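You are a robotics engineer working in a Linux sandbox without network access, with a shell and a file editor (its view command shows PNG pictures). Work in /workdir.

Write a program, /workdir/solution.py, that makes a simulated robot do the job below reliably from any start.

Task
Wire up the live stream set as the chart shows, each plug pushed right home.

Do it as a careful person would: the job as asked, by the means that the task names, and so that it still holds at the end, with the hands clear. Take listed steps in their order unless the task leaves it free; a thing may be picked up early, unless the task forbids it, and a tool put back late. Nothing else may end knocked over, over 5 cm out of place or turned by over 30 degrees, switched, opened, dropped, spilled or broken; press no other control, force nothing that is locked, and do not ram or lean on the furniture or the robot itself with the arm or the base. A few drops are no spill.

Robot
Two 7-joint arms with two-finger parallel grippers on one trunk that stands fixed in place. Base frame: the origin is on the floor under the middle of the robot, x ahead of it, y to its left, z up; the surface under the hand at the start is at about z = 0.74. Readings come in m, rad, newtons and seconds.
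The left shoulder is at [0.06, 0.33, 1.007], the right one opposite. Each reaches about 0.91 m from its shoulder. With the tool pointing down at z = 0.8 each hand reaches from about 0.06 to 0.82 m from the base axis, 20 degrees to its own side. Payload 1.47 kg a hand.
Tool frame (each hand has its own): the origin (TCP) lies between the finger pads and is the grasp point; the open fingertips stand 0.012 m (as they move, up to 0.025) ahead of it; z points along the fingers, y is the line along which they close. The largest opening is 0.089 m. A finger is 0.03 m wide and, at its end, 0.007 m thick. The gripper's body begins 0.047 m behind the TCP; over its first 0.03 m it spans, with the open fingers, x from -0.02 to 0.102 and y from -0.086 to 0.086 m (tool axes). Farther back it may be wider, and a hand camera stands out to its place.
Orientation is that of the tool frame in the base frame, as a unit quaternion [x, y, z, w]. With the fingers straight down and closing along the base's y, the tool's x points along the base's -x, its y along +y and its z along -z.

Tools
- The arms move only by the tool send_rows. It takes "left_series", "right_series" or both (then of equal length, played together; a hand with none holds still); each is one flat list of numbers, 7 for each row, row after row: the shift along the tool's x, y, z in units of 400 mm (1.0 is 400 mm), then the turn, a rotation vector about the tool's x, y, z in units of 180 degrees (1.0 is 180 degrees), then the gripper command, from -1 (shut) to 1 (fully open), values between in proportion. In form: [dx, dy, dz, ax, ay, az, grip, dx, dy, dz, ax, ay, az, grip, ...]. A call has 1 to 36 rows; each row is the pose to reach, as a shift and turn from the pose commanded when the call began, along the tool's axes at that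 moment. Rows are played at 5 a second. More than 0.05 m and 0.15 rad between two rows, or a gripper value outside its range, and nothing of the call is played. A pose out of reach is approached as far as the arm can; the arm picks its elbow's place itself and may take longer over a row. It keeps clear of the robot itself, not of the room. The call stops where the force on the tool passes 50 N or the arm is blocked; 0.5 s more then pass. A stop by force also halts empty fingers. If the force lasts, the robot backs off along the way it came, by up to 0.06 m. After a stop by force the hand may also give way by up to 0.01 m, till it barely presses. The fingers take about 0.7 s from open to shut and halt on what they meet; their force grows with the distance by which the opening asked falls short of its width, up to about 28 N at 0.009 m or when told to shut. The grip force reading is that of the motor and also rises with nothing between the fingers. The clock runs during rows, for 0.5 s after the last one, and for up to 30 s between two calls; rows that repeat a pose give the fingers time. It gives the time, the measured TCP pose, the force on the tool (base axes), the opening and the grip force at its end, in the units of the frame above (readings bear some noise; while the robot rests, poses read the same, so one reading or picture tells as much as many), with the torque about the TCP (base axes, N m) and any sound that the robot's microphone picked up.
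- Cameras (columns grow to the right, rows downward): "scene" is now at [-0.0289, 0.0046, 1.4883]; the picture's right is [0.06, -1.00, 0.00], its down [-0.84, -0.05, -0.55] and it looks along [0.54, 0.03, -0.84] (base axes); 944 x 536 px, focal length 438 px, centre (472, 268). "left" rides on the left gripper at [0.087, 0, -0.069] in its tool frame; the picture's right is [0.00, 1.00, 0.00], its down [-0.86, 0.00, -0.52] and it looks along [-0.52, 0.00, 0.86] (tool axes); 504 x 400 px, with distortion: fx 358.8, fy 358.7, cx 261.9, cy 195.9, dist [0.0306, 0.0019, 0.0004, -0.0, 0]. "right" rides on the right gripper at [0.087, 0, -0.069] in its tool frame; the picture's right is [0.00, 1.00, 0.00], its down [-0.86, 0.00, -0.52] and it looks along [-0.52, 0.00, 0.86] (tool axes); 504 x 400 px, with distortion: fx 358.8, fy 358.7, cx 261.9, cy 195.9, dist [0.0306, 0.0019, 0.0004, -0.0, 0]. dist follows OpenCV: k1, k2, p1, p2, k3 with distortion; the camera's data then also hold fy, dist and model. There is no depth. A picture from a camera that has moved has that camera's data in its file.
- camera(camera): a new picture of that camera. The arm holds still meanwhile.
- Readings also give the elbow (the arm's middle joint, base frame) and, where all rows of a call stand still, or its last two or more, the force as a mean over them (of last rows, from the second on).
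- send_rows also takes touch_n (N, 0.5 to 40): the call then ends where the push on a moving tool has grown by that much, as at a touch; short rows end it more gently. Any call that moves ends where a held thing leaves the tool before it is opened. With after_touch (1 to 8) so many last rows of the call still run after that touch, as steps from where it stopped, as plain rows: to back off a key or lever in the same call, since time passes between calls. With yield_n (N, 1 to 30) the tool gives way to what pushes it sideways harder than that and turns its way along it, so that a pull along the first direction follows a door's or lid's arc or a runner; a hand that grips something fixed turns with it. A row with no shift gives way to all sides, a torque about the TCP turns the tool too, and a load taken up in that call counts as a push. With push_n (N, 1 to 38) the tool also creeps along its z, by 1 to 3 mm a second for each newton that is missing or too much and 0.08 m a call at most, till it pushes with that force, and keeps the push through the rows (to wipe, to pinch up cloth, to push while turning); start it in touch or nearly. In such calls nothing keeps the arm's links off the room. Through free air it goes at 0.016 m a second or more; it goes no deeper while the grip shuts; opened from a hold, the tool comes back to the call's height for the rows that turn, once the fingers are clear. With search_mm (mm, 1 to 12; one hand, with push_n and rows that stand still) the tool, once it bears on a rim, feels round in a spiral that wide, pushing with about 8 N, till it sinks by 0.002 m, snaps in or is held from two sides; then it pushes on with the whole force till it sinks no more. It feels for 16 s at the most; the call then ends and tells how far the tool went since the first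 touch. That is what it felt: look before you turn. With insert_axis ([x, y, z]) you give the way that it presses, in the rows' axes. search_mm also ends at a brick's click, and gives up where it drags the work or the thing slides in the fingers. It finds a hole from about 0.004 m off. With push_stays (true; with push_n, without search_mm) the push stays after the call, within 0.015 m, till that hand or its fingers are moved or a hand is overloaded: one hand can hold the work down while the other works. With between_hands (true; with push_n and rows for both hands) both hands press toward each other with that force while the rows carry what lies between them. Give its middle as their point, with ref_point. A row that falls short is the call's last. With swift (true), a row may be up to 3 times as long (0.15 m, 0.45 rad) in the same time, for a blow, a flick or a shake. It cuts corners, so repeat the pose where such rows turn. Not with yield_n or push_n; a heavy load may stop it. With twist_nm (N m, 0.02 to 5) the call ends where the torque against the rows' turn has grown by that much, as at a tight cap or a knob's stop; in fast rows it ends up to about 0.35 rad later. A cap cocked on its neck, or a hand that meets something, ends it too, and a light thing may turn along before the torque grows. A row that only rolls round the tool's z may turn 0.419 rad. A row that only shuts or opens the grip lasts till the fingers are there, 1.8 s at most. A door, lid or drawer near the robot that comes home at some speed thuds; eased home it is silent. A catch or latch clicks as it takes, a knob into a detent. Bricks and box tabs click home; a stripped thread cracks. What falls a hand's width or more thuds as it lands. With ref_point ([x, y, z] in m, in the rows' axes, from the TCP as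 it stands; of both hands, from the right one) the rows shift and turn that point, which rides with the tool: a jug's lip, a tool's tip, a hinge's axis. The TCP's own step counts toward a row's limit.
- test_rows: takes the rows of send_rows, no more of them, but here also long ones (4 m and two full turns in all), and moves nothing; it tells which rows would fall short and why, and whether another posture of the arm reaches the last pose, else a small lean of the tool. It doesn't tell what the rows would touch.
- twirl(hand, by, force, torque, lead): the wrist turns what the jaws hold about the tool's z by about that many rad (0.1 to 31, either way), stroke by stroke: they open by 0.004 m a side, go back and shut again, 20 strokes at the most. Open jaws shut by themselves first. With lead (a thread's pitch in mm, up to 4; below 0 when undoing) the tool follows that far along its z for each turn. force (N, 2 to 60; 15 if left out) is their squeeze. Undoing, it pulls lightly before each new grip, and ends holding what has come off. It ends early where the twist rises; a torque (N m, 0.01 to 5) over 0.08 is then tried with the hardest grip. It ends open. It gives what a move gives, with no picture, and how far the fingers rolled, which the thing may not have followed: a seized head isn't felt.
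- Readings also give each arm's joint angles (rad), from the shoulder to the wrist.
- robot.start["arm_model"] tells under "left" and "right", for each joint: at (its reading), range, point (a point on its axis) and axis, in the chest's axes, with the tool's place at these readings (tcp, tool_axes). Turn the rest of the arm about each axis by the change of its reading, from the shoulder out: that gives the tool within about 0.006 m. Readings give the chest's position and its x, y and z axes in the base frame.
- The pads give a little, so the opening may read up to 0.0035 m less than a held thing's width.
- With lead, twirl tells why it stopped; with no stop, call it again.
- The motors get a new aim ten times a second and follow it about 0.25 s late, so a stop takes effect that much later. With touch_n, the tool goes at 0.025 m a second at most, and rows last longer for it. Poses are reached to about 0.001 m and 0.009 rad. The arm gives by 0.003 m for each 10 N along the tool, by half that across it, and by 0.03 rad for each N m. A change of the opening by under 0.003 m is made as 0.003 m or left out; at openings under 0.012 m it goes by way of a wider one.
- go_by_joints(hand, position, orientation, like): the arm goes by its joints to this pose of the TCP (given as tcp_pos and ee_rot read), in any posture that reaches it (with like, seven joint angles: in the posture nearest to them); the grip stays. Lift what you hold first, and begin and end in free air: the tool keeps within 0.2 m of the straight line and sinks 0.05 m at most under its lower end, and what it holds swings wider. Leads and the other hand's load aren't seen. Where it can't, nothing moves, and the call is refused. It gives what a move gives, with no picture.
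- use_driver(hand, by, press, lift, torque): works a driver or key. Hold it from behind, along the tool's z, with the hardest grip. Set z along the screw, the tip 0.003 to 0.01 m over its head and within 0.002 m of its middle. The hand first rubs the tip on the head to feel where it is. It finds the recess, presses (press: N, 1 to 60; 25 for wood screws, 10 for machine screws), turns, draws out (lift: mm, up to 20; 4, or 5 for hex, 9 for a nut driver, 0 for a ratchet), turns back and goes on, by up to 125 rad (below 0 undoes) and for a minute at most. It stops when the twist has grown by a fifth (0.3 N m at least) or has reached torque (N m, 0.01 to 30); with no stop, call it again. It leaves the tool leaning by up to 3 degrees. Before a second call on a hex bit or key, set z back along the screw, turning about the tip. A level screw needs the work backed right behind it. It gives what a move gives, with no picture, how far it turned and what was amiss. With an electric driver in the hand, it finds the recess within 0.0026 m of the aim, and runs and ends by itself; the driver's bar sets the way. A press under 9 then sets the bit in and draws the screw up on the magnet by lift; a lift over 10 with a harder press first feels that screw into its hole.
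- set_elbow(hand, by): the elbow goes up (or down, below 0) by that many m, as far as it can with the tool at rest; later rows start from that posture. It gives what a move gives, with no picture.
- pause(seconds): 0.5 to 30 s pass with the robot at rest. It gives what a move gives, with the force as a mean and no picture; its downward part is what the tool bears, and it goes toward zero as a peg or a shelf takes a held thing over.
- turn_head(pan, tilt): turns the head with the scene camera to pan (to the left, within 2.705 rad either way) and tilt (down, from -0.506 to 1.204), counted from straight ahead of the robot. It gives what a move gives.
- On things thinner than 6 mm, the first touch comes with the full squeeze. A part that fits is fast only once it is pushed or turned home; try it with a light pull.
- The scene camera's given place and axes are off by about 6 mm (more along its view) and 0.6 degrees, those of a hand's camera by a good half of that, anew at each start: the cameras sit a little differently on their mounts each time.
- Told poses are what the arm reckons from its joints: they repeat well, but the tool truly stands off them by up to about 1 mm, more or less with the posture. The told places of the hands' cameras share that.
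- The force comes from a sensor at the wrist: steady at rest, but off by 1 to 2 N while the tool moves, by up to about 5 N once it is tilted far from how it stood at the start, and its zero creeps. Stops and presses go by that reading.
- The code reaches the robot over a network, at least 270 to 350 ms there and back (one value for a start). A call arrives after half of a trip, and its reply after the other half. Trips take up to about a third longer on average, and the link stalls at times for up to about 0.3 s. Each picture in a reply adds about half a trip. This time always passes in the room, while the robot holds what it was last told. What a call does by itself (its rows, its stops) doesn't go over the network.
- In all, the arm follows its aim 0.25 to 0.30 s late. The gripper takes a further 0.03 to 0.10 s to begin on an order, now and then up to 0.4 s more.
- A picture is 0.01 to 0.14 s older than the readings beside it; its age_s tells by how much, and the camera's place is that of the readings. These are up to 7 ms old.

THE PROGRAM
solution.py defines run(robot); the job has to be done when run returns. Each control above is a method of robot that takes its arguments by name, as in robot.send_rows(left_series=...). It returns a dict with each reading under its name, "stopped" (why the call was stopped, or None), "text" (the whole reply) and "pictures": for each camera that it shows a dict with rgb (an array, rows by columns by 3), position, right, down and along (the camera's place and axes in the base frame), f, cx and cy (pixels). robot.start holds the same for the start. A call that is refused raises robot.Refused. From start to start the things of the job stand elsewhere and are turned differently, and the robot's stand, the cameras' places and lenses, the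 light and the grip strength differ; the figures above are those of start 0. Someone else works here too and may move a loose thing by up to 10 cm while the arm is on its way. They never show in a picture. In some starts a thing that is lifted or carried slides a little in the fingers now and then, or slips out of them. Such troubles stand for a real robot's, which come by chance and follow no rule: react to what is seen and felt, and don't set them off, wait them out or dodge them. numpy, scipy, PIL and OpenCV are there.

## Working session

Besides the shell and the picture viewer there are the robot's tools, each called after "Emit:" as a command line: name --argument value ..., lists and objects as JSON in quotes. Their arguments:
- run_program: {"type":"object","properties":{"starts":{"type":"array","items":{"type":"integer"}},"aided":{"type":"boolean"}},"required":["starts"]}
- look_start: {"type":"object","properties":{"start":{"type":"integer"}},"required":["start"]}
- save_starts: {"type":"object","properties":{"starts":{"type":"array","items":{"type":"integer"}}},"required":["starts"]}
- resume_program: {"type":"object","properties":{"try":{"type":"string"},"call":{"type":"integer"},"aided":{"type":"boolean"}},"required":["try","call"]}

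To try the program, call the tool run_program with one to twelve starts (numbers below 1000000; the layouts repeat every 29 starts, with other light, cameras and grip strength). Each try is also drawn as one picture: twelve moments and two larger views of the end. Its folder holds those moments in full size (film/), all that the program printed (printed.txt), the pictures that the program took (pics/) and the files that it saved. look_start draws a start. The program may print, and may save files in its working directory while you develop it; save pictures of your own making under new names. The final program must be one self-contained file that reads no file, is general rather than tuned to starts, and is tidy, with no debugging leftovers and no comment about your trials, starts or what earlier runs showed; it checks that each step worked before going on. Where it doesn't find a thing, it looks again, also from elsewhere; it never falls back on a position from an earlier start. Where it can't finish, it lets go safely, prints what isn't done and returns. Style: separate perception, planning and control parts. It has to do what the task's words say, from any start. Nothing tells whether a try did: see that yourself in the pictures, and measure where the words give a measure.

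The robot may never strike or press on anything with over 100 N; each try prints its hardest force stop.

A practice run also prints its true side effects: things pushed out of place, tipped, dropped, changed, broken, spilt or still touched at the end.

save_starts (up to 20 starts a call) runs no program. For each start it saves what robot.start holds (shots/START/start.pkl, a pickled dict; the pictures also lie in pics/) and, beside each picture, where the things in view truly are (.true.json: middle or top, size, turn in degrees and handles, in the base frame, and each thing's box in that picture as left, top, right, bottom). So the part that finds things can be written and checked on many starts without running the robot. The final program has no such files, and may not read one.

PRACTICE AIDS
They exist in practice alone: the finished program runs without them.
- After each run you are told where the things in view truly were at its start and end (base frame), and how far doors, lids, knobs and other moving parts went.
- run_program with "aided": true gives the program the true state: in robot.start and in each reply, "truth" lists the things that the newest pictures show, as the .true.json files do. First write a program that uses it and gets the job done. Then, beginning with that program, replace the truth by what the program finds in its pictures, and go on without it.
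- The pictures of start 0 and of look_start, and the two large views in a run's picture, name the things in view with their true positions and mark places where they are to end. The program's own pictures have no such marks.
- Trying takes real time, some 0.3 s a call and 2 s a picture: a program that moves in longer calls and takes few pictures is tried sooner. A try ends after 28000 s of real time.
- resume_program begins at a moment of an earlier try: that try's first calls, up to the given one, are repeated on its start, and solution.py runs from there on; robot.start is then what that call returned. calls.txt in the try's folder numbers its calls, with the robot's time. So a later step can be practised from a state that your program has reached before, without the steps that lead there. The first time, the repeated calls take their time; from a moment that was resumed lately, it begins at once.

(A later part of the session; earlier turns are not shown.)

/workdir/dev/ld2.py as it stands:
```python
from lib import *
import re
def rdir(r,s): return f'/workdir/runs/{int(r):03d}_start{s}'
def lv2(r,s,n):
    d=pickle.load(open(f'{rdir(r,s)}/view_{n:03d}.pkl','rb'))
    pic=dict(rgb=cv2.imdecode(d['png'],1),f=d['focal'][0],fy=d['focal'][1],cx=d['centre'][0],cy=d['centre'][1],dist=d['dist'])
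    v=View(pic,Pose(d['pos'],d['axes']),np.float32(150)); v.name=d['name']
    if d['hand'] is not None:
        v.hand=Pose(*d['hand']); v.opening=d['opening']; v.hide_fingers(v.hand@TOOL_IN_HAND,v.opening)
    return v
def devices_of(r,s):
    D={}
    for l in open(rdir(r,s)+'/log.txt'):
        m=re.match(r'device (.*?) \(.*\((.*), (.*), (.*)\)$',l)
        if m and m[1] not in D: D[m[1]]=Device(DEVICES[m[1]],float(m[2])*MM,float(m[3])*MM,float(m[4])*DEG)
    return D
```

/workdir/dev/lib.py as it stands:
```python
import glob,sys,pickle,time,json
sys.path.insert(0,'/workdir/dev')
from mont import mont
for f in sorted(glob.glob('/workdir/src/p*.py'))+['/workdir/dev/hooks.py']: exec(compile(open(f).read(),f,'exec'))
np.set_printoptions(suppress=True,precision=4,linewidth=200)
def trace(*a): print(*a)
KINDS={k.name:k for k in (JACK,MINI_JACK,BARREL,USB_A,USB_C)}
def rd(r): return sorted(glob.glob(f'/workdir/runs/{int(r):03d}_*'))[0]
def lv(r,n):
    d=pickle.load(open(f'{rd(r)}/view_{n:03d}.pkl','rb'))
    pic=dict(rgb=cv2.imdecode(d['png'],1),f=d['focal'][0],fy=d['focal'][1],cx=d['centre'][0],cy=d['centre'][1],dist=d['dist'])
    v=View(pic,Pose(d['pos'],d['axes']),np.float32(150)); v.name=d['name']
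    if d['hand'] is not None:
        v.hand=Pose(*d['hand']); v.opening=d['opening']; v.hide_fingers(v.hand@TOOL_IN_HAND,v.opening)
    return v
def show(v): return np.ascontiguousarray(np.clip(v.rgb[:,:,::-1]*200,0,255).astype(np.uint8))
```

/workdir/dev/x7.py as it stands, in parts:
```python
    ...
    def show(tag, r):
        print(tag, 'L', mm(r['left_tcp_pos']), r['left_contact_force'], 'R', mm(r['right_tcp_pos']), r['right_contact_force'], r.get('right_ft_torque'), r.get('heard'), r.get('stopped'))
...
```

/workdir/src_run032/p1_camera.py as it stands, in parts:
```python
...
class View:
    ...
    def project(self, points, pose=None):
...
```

```bash
cd /workdir; sed -n 575,830p runs/036_start139/log.txt | grep -v "^  rank" | sed 's/ J \[[^]]*\]//' | cut -c1-210
```

```text
NEXT green lead to phone dock AUDIO
      . l 595.5 [549.8, 112.0, 860.3] [0.1, 0.2, 0.1] err [-0.2, 0.0, -0.7] 0.3 F [-0.3, 0.7, -0.1] w 88.7 
      view 94 left
      . l 598.1 [621.4, 156.6, 851.6] [-0.3, -0.2, -0.2] err [0.4, -0.4, 0.6] 0.5 F [-0.0, 0.8, -0.1] w 88.7 
      view 95 left
      . l 600.7 [620.9, 66.7, 850.5] [0.2, -0.2, 0.2] err [-0.1, -0.3, -0.5] 0.4 F [-0.1, 0.7, -0.1] w 88.7 
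      view 96 left
  measure mini jack 0.38 [0.3, -0.1, -0.9] [-0.0, 2.2, -0.4]
  examined ('mini jack', [587.8, 111.9, 746.0], 9.4, 'rough off', [0.2, 0.1, 0.0])
      . l 604.2 [444.8, 94.5, 862.1] [0.2, 0.3, 0.0] err [-0.1, -0.0, 1.1] 0.4 F [0.0, 0.8, -0.1] w 88.7 
      view 97 left
      . l 606.8 [515.3, 139.6, 850.9] [-0.3, -0.1, 0.1] err [0.4, 0.1, -0.1] 0.4 F [-0.2, 0.8, -0.3] w 88.7 
      view 98 left
      . l 609.4 [515.0, 49.5, 851.1] [-0.1, -0.1, -0.5] err [0.1, -0.0, 0.1] 0.5 F [-0.2, 0.9, -0.2] w 88.7 
      view 99 left
      . l 615.6 [298.5, 499.7, 982.9] [65.3, 0.0, 0.2] err [-0.9, 1.2, 2.9] 0.3 F [0.8, 0.2, -0.0] w 88.7 
      test right [435.5, 315.8, 768.0] [-50.6, 0.0, 0.0] right hand would fall short: row 3 (row 3: the arm is stretched; short by 0.026 m and 0.0 rad; no clear posture reaches the last pose from here; it does 
      test left [435.5, 315.8, 768.0] [-50.6, 0.0, 0.0] every row is in reach
  grasp green lead to phone dock AUDIO left LOOSE cost 27.9 open 17.0 angles [-50.3, 0.0, 0.0] hold [181.1, 0.0, -19.0] place [550.5, 176.0, 746.0]
      . l 622.3 [428.9, 132.2, 789.0] [-50.6, -0.0, 0.3] err [0.3, -0.6, -1.5] 0.4 F [-0.6, 0.5, -0.0] w 16.4 
      . l 624.4 [429.7, 133.4, 765.5] [-50.1, 0.3, -0.1] err [-0.1, 0.8, 0.0] 0.4 F [-0.8, 0.5, -0.0] w 16.4 
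      . l 626.3 [429.5, 133.4, 765.5] [-50.1, 0.3, -0.1] err [-0.3, 0.7, 0.0] 0.4 F [-0.4, 0.6, -0.0] w 3.1 
  width 3.1 z 0.0
      . l 630.8 [435.5, 316.2, 783.1] [-50.5, 0.3, 0.0] err [-0.3, 0.2, 0.1] 0.3 F [-0.2, 0.3, -0.0] w 3.1 
      . l 632.4 [435.9, 315.3, 768.7] [-50.4, -0.1, -0.5] err [0.6, -0.1, 0.7] 0.5 F [-0.3, 0.1, 1.1] w 3.1 
      . l 634.1 [435.9, 315.7, 768.5] [-50.4, -0.0, -0.4] err [0.3, 0.2, 0.5] 0.4 F [-0.7, 0.4, 0.0] w 20.5 
      . l 635.8 [435.1, 315.9, 847.6] [-50.6, -0.2, -0.2] err [-0.3, -0.3, 0.6] 0.3 F [-0.5, 0.5, -0.3] w 20.5 
SETBACK ['green lead to phone dock AUDIO'] the plug had to be laid out first
      . l 637.7 [435.0, 316.1, 847.1] [-50.4, -0.0, -0.1] err [-0.2, 0.0, -0.5] 0.2 F [-0.7, 0.1, -0.3] w 88.7 
      . l 645.3 [360.4, 315.0, 997.4] [-50.9, 0.0, 0.0] err [0.9, -0.3, -0.2] 0.4 F [-0.6, 0.6, -0.7] w 88.7 
      . l 650.2 [301.2, 500.3, 980.8] [65.0, 0.0, 0.2] err [0.8, -1.0, 0.8] 0.2 F [0.6, 0.2, 0.1] w 88.7 
      swung left [301.7, 500.1, 980.3] [0.5, -0.2, -0.5] [-0.049 -0.7   -0.459  2.541 -0.309  1.265 -2.321]
      view 100 scene
  changed microphone 0.0
  changed mixer 0.0
  changed charger 0.0
  changed phone dock 0.0
  changed ring light 0.0
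  loose green [(0.82, 'mini jack', [458.0, 156.0], -92.8)]
NEXT green lead to phone dock AUDIO
      . l 657.1 [420.3, 155.6, 862.7] [0.2, -0.3, -0.1] err [0.3, -0.4, 1.7] 0.4 F [-0.2, 0.6, -0.3] w 88.7 
      view 101 left
      . l 659.7 [489.9, 200.2, 850.5] [-0.1, 0.2, -0.1] err [-0.1, 0.2, -0.5] 0.3 F [-0.0, 0.6, -0.3] w 88.7 
      view 102 left
      . l 662.3 [489.5, 109.6, 851.3] [-0.2, -0.2, 0.0] err [-0.5, -0.4, 0.3] 0.3 F [0.1, 0.9, -0.3] w 88.7 
      view 103 left
  measure mini jack 0.68 [0.1, -0.0, -0.2] [0.0, -1.0, -0.4]
  examined ('mini jack', [457.9, 154.7, 746.0], -93.5, 'rough off', [0.1, 1.3, 0.0])
      . l 667.1 [299.4, 499.7, 980.9] [65.1, 0.1, 0.1] err [-0.5, 0.4, 0.9] 0.1 F [0.5, 0.0, -0.3] w 88.7 
      test right [552.4, -51.0, 768.0] [0.1, 0.0, 0.0] every row is in reach
      . l 670.9 [427.0, 261.0, 860.4] [0.1, -0.0, 0.2] err [0.6, 0.2, -0.6] 0.3 F [0.3, 0.6, -0.0] w 88.7 
      view 104 left
      . l 673.9 [496.5, 306.1, 851.4] [0.1, -0.0, 0.2] err [0.1, 0.3, 0.4] 0.3 F [0.1, 0.8, -0.5] w 88.7 
      view 105 left
      . l 676.5 [496.0, 215.5, 851.1] [-0.2, -0.0, -0.3] err [-0.4, -0.3, 0.1] 0.4 F [-0.2, 0.5, -0.2] w 88.7 
      view 106 left
      . l 681.8 [299.9, 499.9, 980.3] [65.0, 0.1, 0.1] err [-0.1, 0.0, 0.3] 0.1 F [0.6, -0.2, -0.3] w 88.7 
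      test right [478.2, -51.1, 768.0] [0.1, 0.0, 0.0] every row is in reach
  grasp green lead to phone dock AUDIO right LOOSE cost 13.1 open 17.0 angles [-79.4, 0.0, 0.0] hold [92.1, 0.0, -19.0] place [570.4, -51.0, 746.0]
      . r 688.8 [455.2, 232.9, 789.9] [-79.4, -0.0, 0.2] err [0.0, 0.4, -0.6] 0.2 F [0.3, 0.0, 0.4] w 17.0 
      . r 691.0 [454.9, 232.5, 765.4] [-79.4, -0.0, 0.2] err [0.4, 0.1, -0.1] 0.2 F [0.3, 0.2, 0.3] w 17.0 
      . r 692.7 [455.0, 232.5, 765.7] [-79.5, 0.1, -0.4] err [0.4, 0.2, 0.2] 0.4 F [0.6, -0.0, 0.2] w 3.7 
  width 3.7 z 0.2
      . r 694.4 [456.7, 275.5, 775.5] [-79.4, -0.1, -0.2] err [6.9, -2.5, -2.0] 0.3 F [0.1, 0.5, -0.2] w 3.7 [('right hand out of reach, approached as far as the arm can', 'row 4 (row 4: the arm is stretched; s
      . r 695.7 [456.1, 274.5, 813.7] [-79.4, 0.2, 0.0] err [-21.6, 325.7, 30.7] 79.5 F [0.5, 0.3, 0.4] w 3.7 [('right hand out of reach, approached as far as the arm can', 'row 2 (row 2: the arm is stretched; 
      . r 703.8 [465.8, 133.2, 793.4] [-45.2, 0.1, 0.2] err [0.1, 0.0, -0.5] 0.3 F [0.3, 0.1, 0.5] w 3.7 
      . r 711.9 [475.5, -8.0, 773.9] [-10.6, -0.2, 0.0] err [0.2, 0.0, -0.2] 0.3 F [0.3, 0.4, -0.2] w 3.7 
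      . r 715.0 [478.6, -50.5, 767.7] [-0.1, 0.0, 0.2] err [0.4, 0.6, -0.3] 0.3 F [0.8, 0.6, -0.0] w 3.7 
      . r 716.6 [478.3, -51.6, 768.1] [0.3, -0.0, 0.2] err [0.1, -0.5, 0.1] 0.3 F [0.4, 0.4, 0.1] w 20.5 
      . r 718.3 [478.6, -51.0, 846.9] [0.3, -0.1, 0.2] err [0.4, 0.1, -0.1] 0.4 F [0.2, -0.4, 0.2] w 20.5 
SETBACK ['green lead to phone dock AUDIO'] the plug had to be laid out first
      . r 720.2 [478.2, -50.9, 846.4] [0.3, 0.0, -0.3] err [-0.4, 0.1, -0.5] 0.3 F [0.5, -0.1, 0.4] w 88.7 
      . r 728.7 [361.2, -50.8, 997.9] [0.3, 0.3, 0.3] err [1.2, 0.2, 1.0] 0.5 F [0.3, -0.1, 0.4] w 88.7 
      . r 732.5 [298.8, -500.1, 980.7] [-65.3, 0.0, -0.2] err [-0.4, -1.1, 0.7] 0.3 F [0.3, 0.3, 0.2] w 88.7 
      view 107 scene
  changed microphone 0.0
  changed mixer 0.0
  changed charger 0.0
  changed phone dock 0.0
  changed ring light 0.0
  loose green [(0.63, 'mini jack', [524.0, -40.0], -41.5)]
NEXT green lead to phone dock AUDIO
      . r 738.1 [486.2, -39.3, 861.3] [0.1, -0.1, -0.0] err [0.2, 0.7, 0.3] 0.2 F [0.7, -0.3, 0.2] w 88.7 
      view 108 right
      . r 740.8 [557.3, 4.8, 850.7] [0.1, 0.0, -0.1] err [-0.7, -0.2, -0.3] 0.2 F [0.4, -0.1, 0.4] w 88.7 
      view 109 right
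      . r 743.4 [558.0, -84.3, 851.2] [0.1, 0.0, 0.0] err [0.0, 0.7, 0.2] 0.1 F [0.4, 0.1, 0.3] w 88.7 
      view 110 right
  measure mini jack 0.58 [0.0, 0.0, -0.3] [0.0, 1.6, 0.3]
  examined ('mini jack', [527.9, -41.7, 746.0], -41.0, 'rough off', [-3.9, 1.7, 0.0])
      test right [552.4, -91.0, 768.0] [0.1, 0.0, 0.0] every row is in reach
  grasp green lead to phone dock AUDIO right LOOSE cost 6.0 open 22.0 angles [-41.0, -0.0, -0.0] hold [38.0, -0.0, -20.5] place [590.4, -91.0, 746.0]
      . r 748.8 [509.8, -25.7, 791.5] [-41.2, 0.1, -0.0] err [0.2, 0.2, -0.0] 0.3 F [0.6, 0.1, 0.3] w 22.0 
      . r 751.1 [509.0, -25.4, 767.0] [-41.2, 0.1, -0.0] err [-0.6, -0.1, 0.5] 0.3 F [0.3, 0.1, 0.3] w 22.0 
      . r 753.1 [509.0, -25.4, 767.2] [-41.2, 0.1, -0.0] err [-0.6, -0.1, 0.7] 0.3 F [0.3, -0.0, 0.4] w 11.5 
  width 11.5 z 0.7
      . r 754.8 [474.0, 7.1, 779.7] [-41.4, -0.1, 0.1] err [1.7, 1.5, 1.2] 0.4 F [3.2, 2.6, 0.2] w 11.5 
      . r 758.5 [550.9, -90.6, 781.4] [0.3, 0.3, 0.1] err [-1.5, 0.4, -1.6] 0.4 F [0.5, 0.4, 0.7] w 11.5 
      . r 760.2 [552.8, -90.4, 769.5] [0.3, -0.5, 0.1] err [0.4, 0.6, 1.5] 0.5 F [2.2, -0.0, 2.8] w 11.5 
      . r 761.9 [552.1, -90.9, 768.4] [0.3, -0.5, 0.1] err [-0.3, 0.1, 0.4] 0.5 F [0.2, -0.2, 0.5] w 23.6 
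      . r 763.5 [551.9, -90.7, 847.2] [0.3, -0.5, 0.1] err [-0.5, 0.3, 0.2] 0.5 F [0.6, -0.8, -0.0] w 23.6 
SETBACK ['green lead to phone dock AUDIO'] the plug had to be laid out first
      . r 765.4 [552.6, -90.6, 846.9] [0.3, 0.3, 0.0] err [0.7, 0.1, -0.3] 0.3 F [0.6, -0.3, 0.4] w 88.3 
      . r 776.1 [359.3, -89.9, 997.2] [0.3, 0.2, 0.0] err [-0.7, 0.8, 0.0] 0.2 F [0.5, -0.1, 0.2] w 88.3 
      . r 779.5 [298.2, -499.3, 981.2] [-65.3, -0.1, 0.1] err [-1.4, -1.3, 1.2] 0.4 F [0.2, 0.5, 0.2] w 88.3 
      view 111 scene
  changed microphone 0.0
  changed mixer 0.0
  changed charger 0.0
  changed phone dock 0.0
  changed ring light 0.0
  loose green [(0.52, 'mini jack', [568.0, -88.0], -43.0)]
      . l 784.1 [400.2, 400.4, 969.9] [0.3, 0.1, 0.3] err [0.2, 0.4, -0.1] 0.5 F [0.1, 0.6, -0.2] w 88.7 
      view 112 left
  loose green [(0.53, 'mini jack', [556.0, 176.0], -161.4)]
      . l 787.9 [397.9, 138.9, 971.5] [0.0, 0.0, -0.1] err [-2.1, -1.1, 1.5] 0.1 F [-0.1, 0.7, -0.3] w 88.7 
      view 113 left
  loose green [(0.84, 'mini jack', [570.0, -90.0], -39.9), (0.51, 'mini jack', [494.0, -26.0], -70.5)]
NEXT green lead to phone dock AUDIO
      . l 792.3 [302.1, 501.7, 979.0] [64.8, 0.1, -0.4] err [2.4, -1.2, -1.0] 0.4 F [0.4, 0.1, -0.2] w 88.7 
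      . r 796.4 [530.7, -88.8, 860.0] [0.2, -0.2, -0.2] err [-1.3, 1.2, -1.0] 0.4 F [0.4, -0.1, 0.3] w 88.3 
      view 114 right
      . r 799.0 [602.9, -44.6, 850.5] [0.2, 0.5, 0.2] err [-0.1, -0.6, -0.5] 0.6 F [0.3, -0.2, 0.2] w 88.3 
      view 115 right
      . r 801.6 [602.3, -133.8, 851.5] [-0.2, -0.2, -0.2] err [-0.7, 0.2, 0.5] 0.4 F [0.6, -0.1, 0.3] w 88.3 
      view 116 right
  measure mini jack 0.58 [-0.2, -0.0, 0.4] [0.0, 8.7, 2.8]
  examined ('mini jack', [570.2, -89.9, 746.4], -40.0, 'rough off', [-0.2, -0.1, -0.4])
      test right [506.3, 8.9, 768.0] [0.1, 0.0, 0.0] every row is in reach
      . r 805.5 [451.2, -22.5, 861.7] [-0.2, 0.1, 0.3] err [-0.5, -0.1, 0.7] 0.4 F [0.6, -0.1, 0.0] w 88.3 
      view 117 right
      . r 808.1 [522.1, 23.0, 850.7] [0.3, 0.1, -0.2] err [0.4, 0.4, -0.3] 0.4 F [0.3, -0.0, 0.2] w 88.3 
      view 118 right
      . r 810.7 [521.0, -67.5, 850.9] [-0.3, -0.1, 0.0] err [-0.7, -0.1, -0.1] 0.4 F [0.5, -0.1, 0.2] w 88.3 
      view 119 right
      test right [432.3, 8.8, 768.0] [0.1, 0.0, 0.0] every row is in reach
  grasp green lead to phone dock AUDIO right LOOSE cost 17.4 open 17.0 angles [-65.3, 0.0, 0.0] hold [118.0, 0.0, -19.0] place [550.3, 9.0, 746.0]
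      . r 817.5 [491.7, -21.9, 790.3] [-64.9, 0.1, -0.1] err [-0.1, 0.3, -0.2] 0.4 F [0.2, 0.4, 0.1] w 17.0 
      . r 819.7 [492.1, -22.0, 765.6] [-65.3, 0.0, -0.2] err [0.1, 0.6, 0.1] 0.2 F [-0.0, 0.4, 0.4] w 17.0 
      . r 821.4 [492.1, -22.1, 765.8] [-65.3, 0.1, -0.1] err [0.2, 0.6, 0.3] 0.1 F [-0.1, 0.5, 0.4] w 2.8 
  width 2.8 z 0.3
      . r 823.1 [461.0, 7.4, 779.9] [-65.8, -0.3, 0.8] err [5.6, 6.0, 2.4] 1.0 F [7.1, 10.0, 0.4] w 2.8 
      . r 827.4 [428.1, 10.5, 782.2] [0.2, 0.3, 0.1] err [-4.2, 1.7, -0.8] 0.4 F [6.9, -1.2, 0.5] w 2.8 
      . r 829.0 [430.1, 9.5, 768.0] [0.3, 0.2, 0.1] err [-2.2, 0.7, 0.0] 0.4 F [3.6, -0.3, 1.2] w 2.8 
      . r 830.2 [429.7, 9.7, 768.3] [0.5, 0.1, 0.2] err [-0.4, 0.2, 0.3] 0.2 F [5.3, -0.7, 0.8] w 2.8 
      . r 832.7 [431.5, 9.2, 768.9] [0.5, 0.1, 0.2] err [1.4, -0.3, 0.9] 0.2 F [2.9, -0.6, 0.5] w 19.5 
      . r 834.4 [433.9, 7.4, 845.2] [0.0, -0.2, -0.1] err [3.8, -2.1, -1.8] 0.6 F [14.2, -1.1, -4.4] w 19.5 
SETBACK ['green lead to phone dock AUDIO'] the plug had to be laid out first
      . r 837.6 [432.5, 7.4, 845.0] [0.0, 0.6, 0.2] err [-1.4, 0.0, -0.2] 0.6 F [12.2, -1.0, -5.2] w 69.8 
      . r 839.4 [428.8, 8.3, 856.5] [-0.2, 0.5, 0.3] err [68.8, 0.9, -138.7] 0.6 F [5.4, 0.6, -2.6] w 71.6 [('stopped', "stopped in row 2 (right hand): the force on the tool changed by as much as was asked; the
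      . r 841.2 [431.4, 7.8, 845.7] [0.2, -0.1, -0.1] err [-2.5, 0.4, 0.5] 0.3 F [0.3, -0.2, 0.3] w 40.3 
      . r 844.1 [434.1, 7.0, 844.4] [-40.2, 0.1, -0.0] err [0.4, -0.2, -0.8] 0.2 F [0.5, 0.4, 0.2] w 88.3 
      . r 851.7 [360.3, 7.4, 995.9] [-40.2, 0.1, 0.1] err [0.2, 0.2, 0.7] 0.2 F [0.7, 0.4, 0.0] w 88.3 
      . r 856.0 [300.9, -500.5, 980.3] [-65.0, 0.1, -0.1] err [0.8, 0.6, 0.3] 0.1 F [0.4, 0.4, 0.1] w 88.3 
      view 120 scene
  changed microphone 0.0
  changed mixer 0.02
  changed charger 0.39
      . l 860.9 [569.3, 58.7, 856.3] [6.1, 0.0, -0.1] err [-0.9, -1.2, -0.7] 0.1 F [0.1, 0.4, -0.4] w 88.7 
      view 121 left
device charger (679.4, 71.6, 12.2) None
      . l 863.6 [545.7, 97.9, 857.6] [6.2, 0.0, -0.2] err [-0.2, 0.3, 0.6] 0.2 F [0.2, 0.4, -0.2] w 88.7 
      view 122 left
device charger (679.4, 71.6, 12.2) None
      . l 866.3 [554.0, 18.0, 855.9] [5.8, -0.1, 0.3] err [-0.4, 0.0, -1.1] 0.4 F [0.2, 0.4, -0.5] w 88.7 
      view 123 left
device charger (679.4, 71.6, 12.2) None
  changed phone dock 0.39
      . l 871.6 [300.1, 500.1, 981.6] [65.0, 0.2, -0.0] err [0.1, -0.0, 1.6] 0.2 F [0.2, 0.1, -0.5] w 88.7 
      . r 875.9 [533.9, -74.1, 856.9] [0.0, -0.2, -0.2] err [-0.5, 0.9, -0.1] 0.3 F [0.2, -0.2, -0.0] w 88.3 
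      view 124 right
device phone dock (644.4, -74.9, 0.1) (619.2, -56.6, -13.1)
  changed ring light 0.0
      . r 884.3 [300.8, -501.7, 979.8] [-64.9, 0.5, -0.1] err [1.9, 0.0, -0.2] 0.5 F [0.1, 0.6, 0.2] w 88.3 
      . l 888.6 [535.8, 60.4, 854.5] [4.9, 0.1, 0.2] err [-0.4, -0.5, -2.5] 0.3 F [0.2, 0.6, -0.7] w 88.7 
      view 125 left
device charger (595.9, 66.1, 10.0) (595.7, 66.6, 7.2)
  loose green [(0.7, 'mini jack', [526.0, -28.0], -34.6)]
NEXT green lead to phone dock AUDIO
      . l 893.8 [298.7, 500.4, 980.4] [65.1, 0.1, -0.2] err [-0.2, 1.3, 0.4] 0.2 F [0.5, -0.1, -0.4] w 88.7 
      . r 898.1 [488.6, -27.7, 859.1] [0.0, -0.1, -0.3] err [0.6, 0.3, -1.9] 0.4 F [0.5, -0.0, 0.2] w 88.3 
      view 126 right
      . r 900.7 [558.2, 17.2, 851.1] [-0.1, -0.1, 0.1] err [0.2, -0.8, 0.1] 0.2 F [0.3, -0.3, -0.0] w 88.3 
      view 127 right
      . r 903.3 [557.8, -71.3, 850.6] [-0.1, 0.0, 0.1] err [-0.2, 0.7, -0.4] 0.2 F [0.5, 0.1, 0.3] w 88.3 
      view 128 right
  measure mini jack 0.7 [-1.0, -0.8, 3.3] [-0.0, 20.9, 7.6]
  examined ('mini jack', [525.0, -28.3, 749.3], -28.0, 'rough off', [1.0, 0.3, -3.3])
      test right [463.3, 45.3, 768.0] [-13.1, 0.0, 0.0] every row is in reach
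  grasp green lead to phone dock AUDIO right LOOSE cost 7.9 open 17.0 angles [-44.1, 0.0, 0.0] hold [61.0, 0.0, -19.0] place [522.7, 31.5, 746.0]
      . r 908.6 [482.6, -5.8, 790.8] [-44.0, 0.1, -0.1] err [0.3, -0.5, 0.3] 0.2 F [0.1, 0.4, 0.2] w 16.4 
      . r 910.9 [482.6, -5.3, 765.7] [-43.9, 0.1, -0.1] err [-0.0, -0.2, 0.2] 0.2 F [0.3, 0.1, 0.4] w 16.4 
      . r 912.8 [482.7, -5.2, 765.7] [-43.9, 0.1, -0.1] err [-0.0, -0.0, 0.2] 0.2 F [0.2, 0.2, 0.3] w 2.5 
  width 2.5 z 0.2
      . r 914.5 [438.3, 17.7, 776.7] [-43.9, -0.0, -0.1] err [0.2, -0.6, -0.8] 0.2 F [0.6, 0.4, 0.1] w 2.5 
      . r 917.9 [463.4, 45.7, 783.9] [-13.1, 0.0, 0.2] err [0.0, 0.5, 0.9] 0.2 F [0.6, 0.1, 0.3] w 2.5 
      . r 919.6 [463.9, 45.6, 767.7] [-13.2, -0.1, -0.2] err [0.5, 0.5, -0.3] 0.3 F [0.4, -0.1, 0.4] w 2.5 
      . r 921.3 [463.9, 45.2, 767.5] [-13.1, -0.2, -0.3] err [0.6, 0.1, -0.5] 0.4 F [0.6, -0.3, 0.1] w 19.5 
      . r 922.9 [463.0, 45.6, 846.5] [-13.2, -0.3, -0.3] err [-0.3, 0.3, -0.5] 0.4 F [0.6, -0.1, 0.5] w 19.5 
SETBACK ['green lead to phone dock AUDIO'] the plug had to be laid out first
      . r 924.8 [463.1, 45.1, 847.0] [-13.2, 0.0, 0.1] err [0.2, -0.5, 0.5] 0.1 F [0.7, -0.3, 0.1] w 88.3 
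      . r 932.9 [360.1, 44.8, 996.4] [-13.2, -0.1, 0.1] err [0.3, -0.8, -0.1] 0.2 F [0.2, -0.1, -0.1] w 88.3 
      . r 937.4 [302.0, -500.7, 979.4] [-64.6, -0.2, -0.0] err [1.5, 1.5, -0.6] 0.4 F [0.1, 0.3, 0.2] w 88.3 
      view 129 scene
  changed microphone 0.0
  changed mixer 0.0
  changed charger 0.0
  changed phone dock 0.0
  changed ring light 0.0
  loose green [(0.78, 'mini jack', [514.0, 34.0], -11.3)]
NEXT green lead to phone dock AUDIO
      . l 942.8 [476.4, 34.3, 858.5] [-0.1, 0.1, -0.0] err [0.4, 0.3, -2.5] 0.2 F [-0.1, 0.4, -0.6] w 88.7 
      view 130 left
      . l 945.4 [545.3, 80.0, 851.5] [0.0, 0.1, 0.0] err [0.3, 0.0, 0.5] 0.1 F [0.2, 0.3, -0.5] w 88.7 
      view 131 left
      . l 948.0 [545.2, -9.9, 850.6] [0.0, 0.1, 0.0] err [0.2, 0.1, -0.4] 0.1 F [0.2, 0.2, -0.6] w 88.7 
      view 132 left
  measure mini jack 0.56 [0.1, -0.0, -0.3] [0.0, 1.8, 0.1]
  examined ('mini jack', [511.4, 35.0, 746.0], -12.9, 'rough off', [2.6, -1.0, 0.0])
      . l 951.5 [369.3, 58.8, 860.6] [0.0, 0.1, 0.0] err [-0.5, 0.1, -0.4] 0.1 F [0.0, 0.2, -0.8] w 88.7 
      view 133 left
      . l 954.1 [440.0, 103.5, 851.3] [0.0, -0.5, 0.0] err [0.2, -0.2, 0.3] 0.5 F [-0.1, 0.2, -0.7] w 88.7 
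      view 134 left
      . l 956.7 [439.5, 13.5, 851.4] [0.1, 0.0, 0.0] err [-0.3, -0.2, 0.4] 0.1 F [0.3, 0.3, -0.9] w 88.7 
      view 135 left
      . l 962.8 [300.1, 499.9, 981.5] [65.0, -0.2, 0.0] err [-0.0, -0.1, 1.5] 0.2 F [0.2, 0.2, -0.8] w 88.7 
      test right [408.0, 99.1, 768.0] [-13.1, 0.0, 0.0] every row is in reach
  grasp green lead to phone dock AUDIO right BLOCKED cost 30.5 open 13.0 angles [-26.1, 0.0, 0.0] hold [126.9, 0.0, -19.0] place [531.7, 70.4, 746.0]
      . r 968.8 [403.7, 59.4, 792.5] [-26.2, 0.2, 0.2] err [2.1, 1.6, 2.0] 0.3 F [0.5, 0.1, 0.3] w 13.3 
      . r 971.1 [401.4, 59.3, 768.2] [-26.2, 0.2, 0.4] err [0.1, 0.5, 2.7] 0.5 F [1.2, -0.5, 5.4] w 13.3 
SETBACK ['green lead to phone dock AUDIO'] the fingers came down on something
      . r 972.1 [401.2, 58.9, 768.6] [-26.2, 0.3, 0.4] err [-0.0, -0.4, 0.4] 0.1 F [0.9, -0.4, 1.4] w 13.3 
      . r 973.8 [401.2, 58.9, 768.7] [-26.2, 0.3, 0.4] err [-0.0, -0.4, 0.5] 0.1 F [0.8, -0.0, 0.5] w 25.1 
      . r 975.5 [400.7, 59.2, 846.7] [-26.2, 0.3, 0.4] err [-0.6, -0.4, -0.3] 0.1 F [0.6, -0.0, -0.1] w 25.1 
      . r 977.4 [400.8, 59.6, 846.9] [-26.2, 0.1, -0.0] err [-0.1, 0.4, 0.2] 0.1 F [0.2, 0.3, 0.3] w 88.7 
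      . r 984.5 [360.1, 59.2, 997.1] [-26.2, 0.0, 0.0] err [0.1, 0.0, 0.4] 0.0 F [0.5, 0.0, 0.1] w 88.7 
      . r 988.8 [299.3, -500.5, 980.4] [-64.9, 0.1, 0.1] err [0.2, -0.8, 0.4] 0.1 F [0.1, 0.5, 0.3] w 88.7 
      view 136 scene
  changed microphone 0.0
  changed mixer 0.0
  changed charger 0.0
  changed phone dock 0.0
  changed ring light 0.0
  loose green [(0.75, 'mini jack', [516.0, 34.0], -17.4)]
NEXT green lead to phone dock AUDIO
      . l 994.2 [478.4, 33.0, 860.4] [0.0, 0.0, 0.0] err [0.4, -1.0, -0.6] 0.0 F [-0.2, 0.3, -0.8] w 88.7 
      view 137 left
      . l 996.8 [547.1, 80.7, 850.5] [0.0, 0.1, 0.0] err [0.1, 0.7, -0.5] 0.1 F [0.0, 0.3, -0.8] w 88.7 
      view 138 left
      . l 999.4 [547.0, -10.0, 851.3] [0.0, 0.1, 0.1] err [0.0, -0.0, 0.3] 0.2 F [0.1, 0.3, -0.9] w 88.7 
```

```bash
cd /workdir; sed -n 935,1040p runs/036_start139/log.txt | grep -v "^  rank" | sed 's/ J \[[^]]*\]//' | cut -c1-230
```

```text
NEXT green lead to phone dock AUDIO
      . r 1155.3 [417.8, 4.2, 860.7] [-0.3, 0.1, 0.1] err [1.8, 0.2, -0.3] 0.4 F [0.8, 0.1, 0.2] w 88.7 
      view 155 right
      . r 1158.0 [486.0, 49.6, 851.2] [0.2, -0.3, -0.0] err [-0.0, -0.4, 0.2] 0.4 F [0.5, 0.2, 0.6] w 88.7 
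      view 156 right
      . r 1160.5 [485.8, -40.0, 851.0] [0.1, 0.2, -0.1] err [-0.2, 0.0, 0.0] 0.3 F [0.5, 0.1, 0.7] w 88.7 
      view 157 right
  measure mini jack 0.68 [0.1, 0.0, -0.5] [-0.0, 4.1, 0.9]
  examined ('mini jack', [453.8, 5.2, 746.0], -40.0, 'rough off', [0.2, -1.2, 0.0])
      test right [613.9, -26.7, 794.1] [-13.1, 0.0, -11.2] every row is in reach
  grasp green lead to phone dock AUDIO right firm cost 1.0 open 22.0 angles [-40.0, 0.0, 0.0] hold [20.0, 0.0, -20.5] place None
      . r 1165.5 [448.7, 9.9, 791.0] [-40.2, -0.1, 0.0] err [-0.6, 0.4, -0.5] 0.3 F [0.4, 0.2, 0.9] w 22.3 
      . r 1167.8 [449.3, 9.0, 767.2] [-40.2, -0.1, 0.1] err [0.5, 0.1, 0.7] 0.3 F [0.5, 0.5, 0.9] w 22.3 
      . r 1169.7 [449.2, 8.8, 767.1] [-39.7, -0.1, 0.0] err [0.5, -0.2, 0.6] 0.3 F [0.5, 0.3, 1.1] w 12.1 
  width 12.1 z 0.6
      view 158 right
  held 0.6 [-0.4, -0.1, -0.0] [-0.0, 0.2, -0.3]
      . r 1173.1 [561.9, -70.1, 847.5] [-12.9, -0.2, 0.0] err [0.9, -0.0, 0.5] 0.1 F [0.4, 0.2, 0.7] w 12.1 
      view 159 right
  sight (619.2, -56.6, -13.1) (620.3, -56.7, -12.5)
  held 0.57 [-0.4, 0.1, -0.0] [-0.0, 3.0, -0.1]
      . r 1176.4 [586.1, -25.0, 795.5] [-11.8, 0.0, 0.0] err [-0.6, -0.3, -0.1] 0.4 F [0.7, 0.1, 0.2] w 12.1 
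      view 160 right
  held 0.53 [-0.5, -0.2, -0.0] [-0.0, 3.8, -0.0]
      . r 1179.1 [601.4, -28.1, 795.5] [-12.4, -0.7, 0.2] err [-5.0, -0.0, -0.1] 0.6 F [2.0, 1.2, -0.3] w 12.1 [('stopped', "stopped in row 6 (right hand): the force on the tool changed by as much as was asked; the commanded pose 
  touch [0.0, 0.6] depth 9.2 at [-4.8, -0.1, 0.6]
      . r 1184.8 [609.4, -30.7, 795.2] [-12.3, -0.2, -0.1] err [-2.5, 0.7, -1.1] 0.5 F [-2.7, 0.8, -0.5] w 12.1 
      view 161 right
  creep 0.91 0.11
  gap fit 0.49 [-2.9, -0.1, -0.1] [0.1, 1.8, -0.0]
  watch creep 6.8 (626.5, -59.0, -12.5) felt 3.1 seen 2.9 snap False
  DOWN
      . r 1191.4 [615.4, -32.7, 794.7] [-12.2, -0.3, -0.3] err [-2.4, 1.3, 1.3] 0.7 F [-4.2, -0.7, 2.5] w 12.1 
      view 162 right
  creep 0.81 0.23
  gap fit 0.48 [-1.0, -0.1, -0.1] [0.0, 1.3, 0.1]
  watch creep 10.8 (630.3, -60.5, -12.5) felt 0.9 seen 1.0 snap False
      . r 1193.6 [615.5, -32.7, 794.9] [-12.3, 0.1, -0.5] err [0.1, 0.0, 0.2] 0.4 F [1.0, -1.0, -0.0] w 12.1 
      . r 1195.3 [614.5, -32.8, 794.4] [-12.1, 0.1, -0.5] err [-0.9, -0.3, -0.3] 0.4 F [0.8, -2.4, 0.9] w 23.9 
      . r 1196.8 [615.1, -31.4, 847.7] [-12.1, -0.0, -0.5] err [-0.6, 1.2, 0.7] 0.3 F [0.6, -0.2, 0.5] w 24.5 
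      . r 1199.1 [606.1, -31.5, 846.4] [-12.2, 0.0, 0.0] err [0.1, -1.0, -0.6] 0.3 F [0.8, 0.3, 0.4] w 88.7 
      view 163 right
inspect green lead to phone dock AUDIO (630.3, -60.5, -12.5) (630.0, -60.7, -13.6)
  gap fit 0.73 [-1.7, -0.1, -0.0] [0.0, 2.0, 0.5]
      test right [618.5, -29.4, 792.8] [-10.6, -14.7, -11.6] every row is in reach
      . r 1202.7 [602.7, -26.5, 822.8] [-13.6, -15.3, 0.6] err [1.6, 2.8, 5.3] 0.6 F [1.7, 0.9, 8.4] w 23.9 
      . r 1204.0 [601.8, -27.2, 822.9] [-13.8, -15.0, 0.3] err [0.9, 1.9, 30.6] 0.3 F [1.1, 0.2, 2.5] w 23.6 [('stopped', "stopped in row 3 (right hand): the force on the tool changed by as much as was asked; the commanded pose no
SETBACK [] the fingers came down on something
      . r 1205.1 [600.5, -27.9, 823.0] [-13.6, -15.1, -0.3] err [-1.0, -1.0, 0.4] 0.6 F [0.7, -0.2, 2.1] w 23.6 
      . r 1206.7 [601.1, -28.8, 822.7] [-13.6, -15.1, -0.3] err [-0.3, -1.7, -0.1] 0.6 F [1.8, -1.7, 0.8] w 35.7 
      . r 1208.1 [601.5, -27.3, 847.2] [-13.8, -14.8, -0.2] err [-0.2, -0.2, 0.3] 0.5 F [1.3, 0.1, 1.0] w 35.7 
      . r 1210.4 [600.8, -27.8, 846.8] [-13.7, 0.0, 0.1] err [-0.6, -0.7, -0.4] 0.1 F [0.4, 0.2, 0.5] w 88.7 
      . r 1222.7 [360.2, -26.8, 996.9] [-13.8, -0.0, -0.3] err [0.1, 0.5, -0.3] 0.3 F [0.4, 0.1, 0.4] w 88.7 
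      . r 1225.8 [607.2, -30.1, 847.1] [-13.8, -0.0, -0.3] err [0.7, 0.4, 0.1] 0.4 F [0.2, 0.0, 0.7] w 88.7 
      view 164 right
inspect green lead to phone dock AUDIO (630.0, -60.7, -13.6) (630.4, -59.7, -13.7)
  gap fit 0.71 [-1.8, -0.9, -0.0] [0.1, 2.6, 0.7]
      test right [619.0, -28.4, 792.8] [-10.7, -14.7, -11.6] every row is in reach
      . r 1229.5 [601.8, -26.0, 822.8] [-13.8, -15.3, 0.6] err [0.4, 2.0, 5.6] 0.7 F [-0.1, -0.7, 3.8] w 23.6 [('stopped', 'stopped in row 7 (right hand): the force on the tool passed its limit at 92 N (the readings are from after
SETBACK [] the right hand was stopped: stopped in row 7 (right hand): the force on the tool passed its limit at 92 N (the readings are from after the stop); the commanded pose is now the measured one
      . r 1230.6 [601.9, -25.9, 822.8] [-13.7, -15.3, 0.5] err [0.1, 0.1, -0.0] 0.1 F [-0.1, -1.0, 3.9] w 23.6 
      . r 1232.3 [603.1, -27.1, 822.1] [-13.7, -15.2, 0.3] err [1.3, -0.8, -1.1] 0.3 F [1.1, -2.3, 0.9] w 35.3 
      . r 1233.5 [602.1, -24.6, 847.4] [-13.7, -15.3, 0.5] err [0.1, 1.4, 0.4] 0.1 F [0.5, 0.1, 0.6] w 35.7 
      . r 1235.8 [602.3, -25.5, 847.6] [-13.6, -0.1, 0.1] err [0.4, -0.8, 0.2] 0.2 F [0.7, -0.1, 0.5] w 88.7 
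      . r 1248.1 [360.5, -24.4, 996.8] [-13.6, -0.1, 0.1] err [0.4, 0.3, -0.6] 0.2 F [0.7, 0.1, 0.6] w 88.7 
      . r 1252.2 [298.9, -499.8, 980.3] [-65.1, 0.1, -0.1] err [-0.6, -0.9, 0.3] 0.1 F [0.5, 0.6, 0.5] w 88.7 
      view 165 scene
  changed microphone 0.0
  changed mixer 0.0
  changed charger 0.0
  changed phone dock 0.2
      . r 1257.1 [521.6, -46.1, 856.3] [-7.1, 0.2, -0.1] err [0.4, 0.5, -0.7] 0.4 F [0.3, -0.1, 0.6] w 88.7 
      view 166 right
device phone dock (630.4, -59.7, -13.7) (629.3, -60.0, -13.6)
  changed ring light 0.0
      . r 1261.9 [301.3, -501.1, 978.8] [-64.7, -0.1, 0.5] err [1.5, 0.7, -1.2] 0.6 F [0.1, 0.4, 0.4] w 88.7 
      . l 1265.4 [617.4, 456.3, 847.2] [14.0, 0.2, 0.1] err [0.7, -0.1, 0.2] 0.3 F [0.1, 0.7, -1.2] w 88.7 
      view 167 left
inspect purple lead to microphone OUT (645.8, 463.4, 14.0) (645.3, 463.0, 14.3)
  gap fit 0.7 [0.3, -0.0, -0.0] [0.1, 0.4, 0.2]
      . l 1268.1 [615.6, 343.4, 847.0] [-0.9, -0.1, -0.1] err [0.1, -0.1, 0.0] 0.2 F [-0.2, 0.3, -1.0] w 88.7 
      view 168 left
inspect purple lead to mixer MIC (644.5, 277.1, -0.9) (644.6, 277.0, -0.6)
  gap fit 0.69 [-0.2, -0.3, -0.0] [0.2, 2.0, -0.1]
      . l 1270.8 [614.4, 255.1, 847.0] [-0.8, -0.1, -0.1] err [0.0, -0.2, 0.0] 0.2 F [-0.0, 0.4, -1.2] w 88.7 
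      view 169 left
inspect red lead to mixer POWER (644.6, 277.0, -0.6) (644.5, 276.7, -0.8)
  gap fit 0.7 [-0.2, -0.0, -0.0] [0.1, 0.3, 0.4]
      . l 1273.3 [612.8, 210.7, 847.0] [-0.8, -0.1, -0.1] err [-0.7, -0.4, 0.0] 0.2 F [-0.1, 0.8, -1.1] w 88.7 
      view 170 left
inspect green lead to mixer LIVE (644.5, 276.7, -0.8) (644.6, 276.6, -0.6)
  gap fit 0.74 [-0.5, 0.3, -0.0] [0.1, 3.6, 0.3]
      . l 1276.2 [560.8, 108.5, 846.9] [7.3, -0.0, 0.3] err [0.6, -0.0, -0.1] 0.4 F [0.1, 0.6, -1.3] w 88.7 
      view 171 left
inspect red lead to charger SOUND (595.7, 66.6, 7.2) (595.4, 68.0, 6.7)
  gap fit 0.67 [0.1, -0.5, -0.0] [0.1, -0.0, -0.4]
      . l 1278.7 [565.8, 65.1, 847.0] [6.9, 0.1, -0.3] err [0.2, 0.6, 0.0] 0.4 F [0.1, 0.4, -1.3] w 88.7 
      view 172 left
inspect blue lead to charger PHONE (595.4, 68.0, 6.7) (595.7, 67.6, 6.7)
  gap fit 0.67 [-1.3, -0.4, -0.0] [0.1, 0.3, 2.2]
      . l 1281.2 [570.8, 17.6, 846.6] [6.5, -0.0, 0.2] err [-0.6, -0.7, -0.4] 0.3 F [0.2, 0.6, -1.5] w 88.7 
      view 173 left
inspect yellow lead to charger LAMP (595.7, 67.6, 6.7) (595.5, 67.2, 6.7)
  gap fit 0.72 [-0.3, 0.2, -0.0] [0.1, 0.5, 1.4]
      . l 1286.2 [299.0, 499.8, 980.2] [65.2, 0.2, -0.1] err [-0.6, 0.8, 0.2] 0.4 F [0.1, 0.3, -1.2] w 88.7 
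      swung left [299.0, 499.6, 979.7] [0.0, -0.2, -0.5] [-0.051 -0.712 -0.464  2.548 -0.307  1.267 -2.321]
```

```bash
cd /workdir/dev; cat vv.py; python3 vv.py 36 139:94 139:97 139:108 139:114 139:117 139:126; python3 - <<'E'
from ld2 import *
ims=[]
for n in (93,100,107,111,120,129):
    v=lv2(36,139,n); c=v.project(np.array([0.55,0.08,0.75])).astype(int)
    ims.append(cv2.resize(show(v)[c[1]-75:c[1]+85,c[0]-160:c[0]+160],None,fx=2.8,fy=2.8,interpolation=cv2.INTER_CUBIC))
cv2.imwrite('/workdir/v/a.png',np.vstack([np.hstack(ims[i:i+2]) for i in (0,2,4)]))
E
```

```text
from ld2 import *
r=sys.argv[1]; ims=[]
for n in sys.argv[2:]:
    v=lv2(r,*map(int,n.split(":"))); im=show(v); im=np.ascontiguousarray(im[130:410,220:724] if v.name=='scene' else im[::-1,::-1]); cv2.putText(im,n,(5,20),0,0.7,(0,0,255),2); ims.append(im)
mont(ims,'../v/b.png',min(3,len(ims)),1.0)
```

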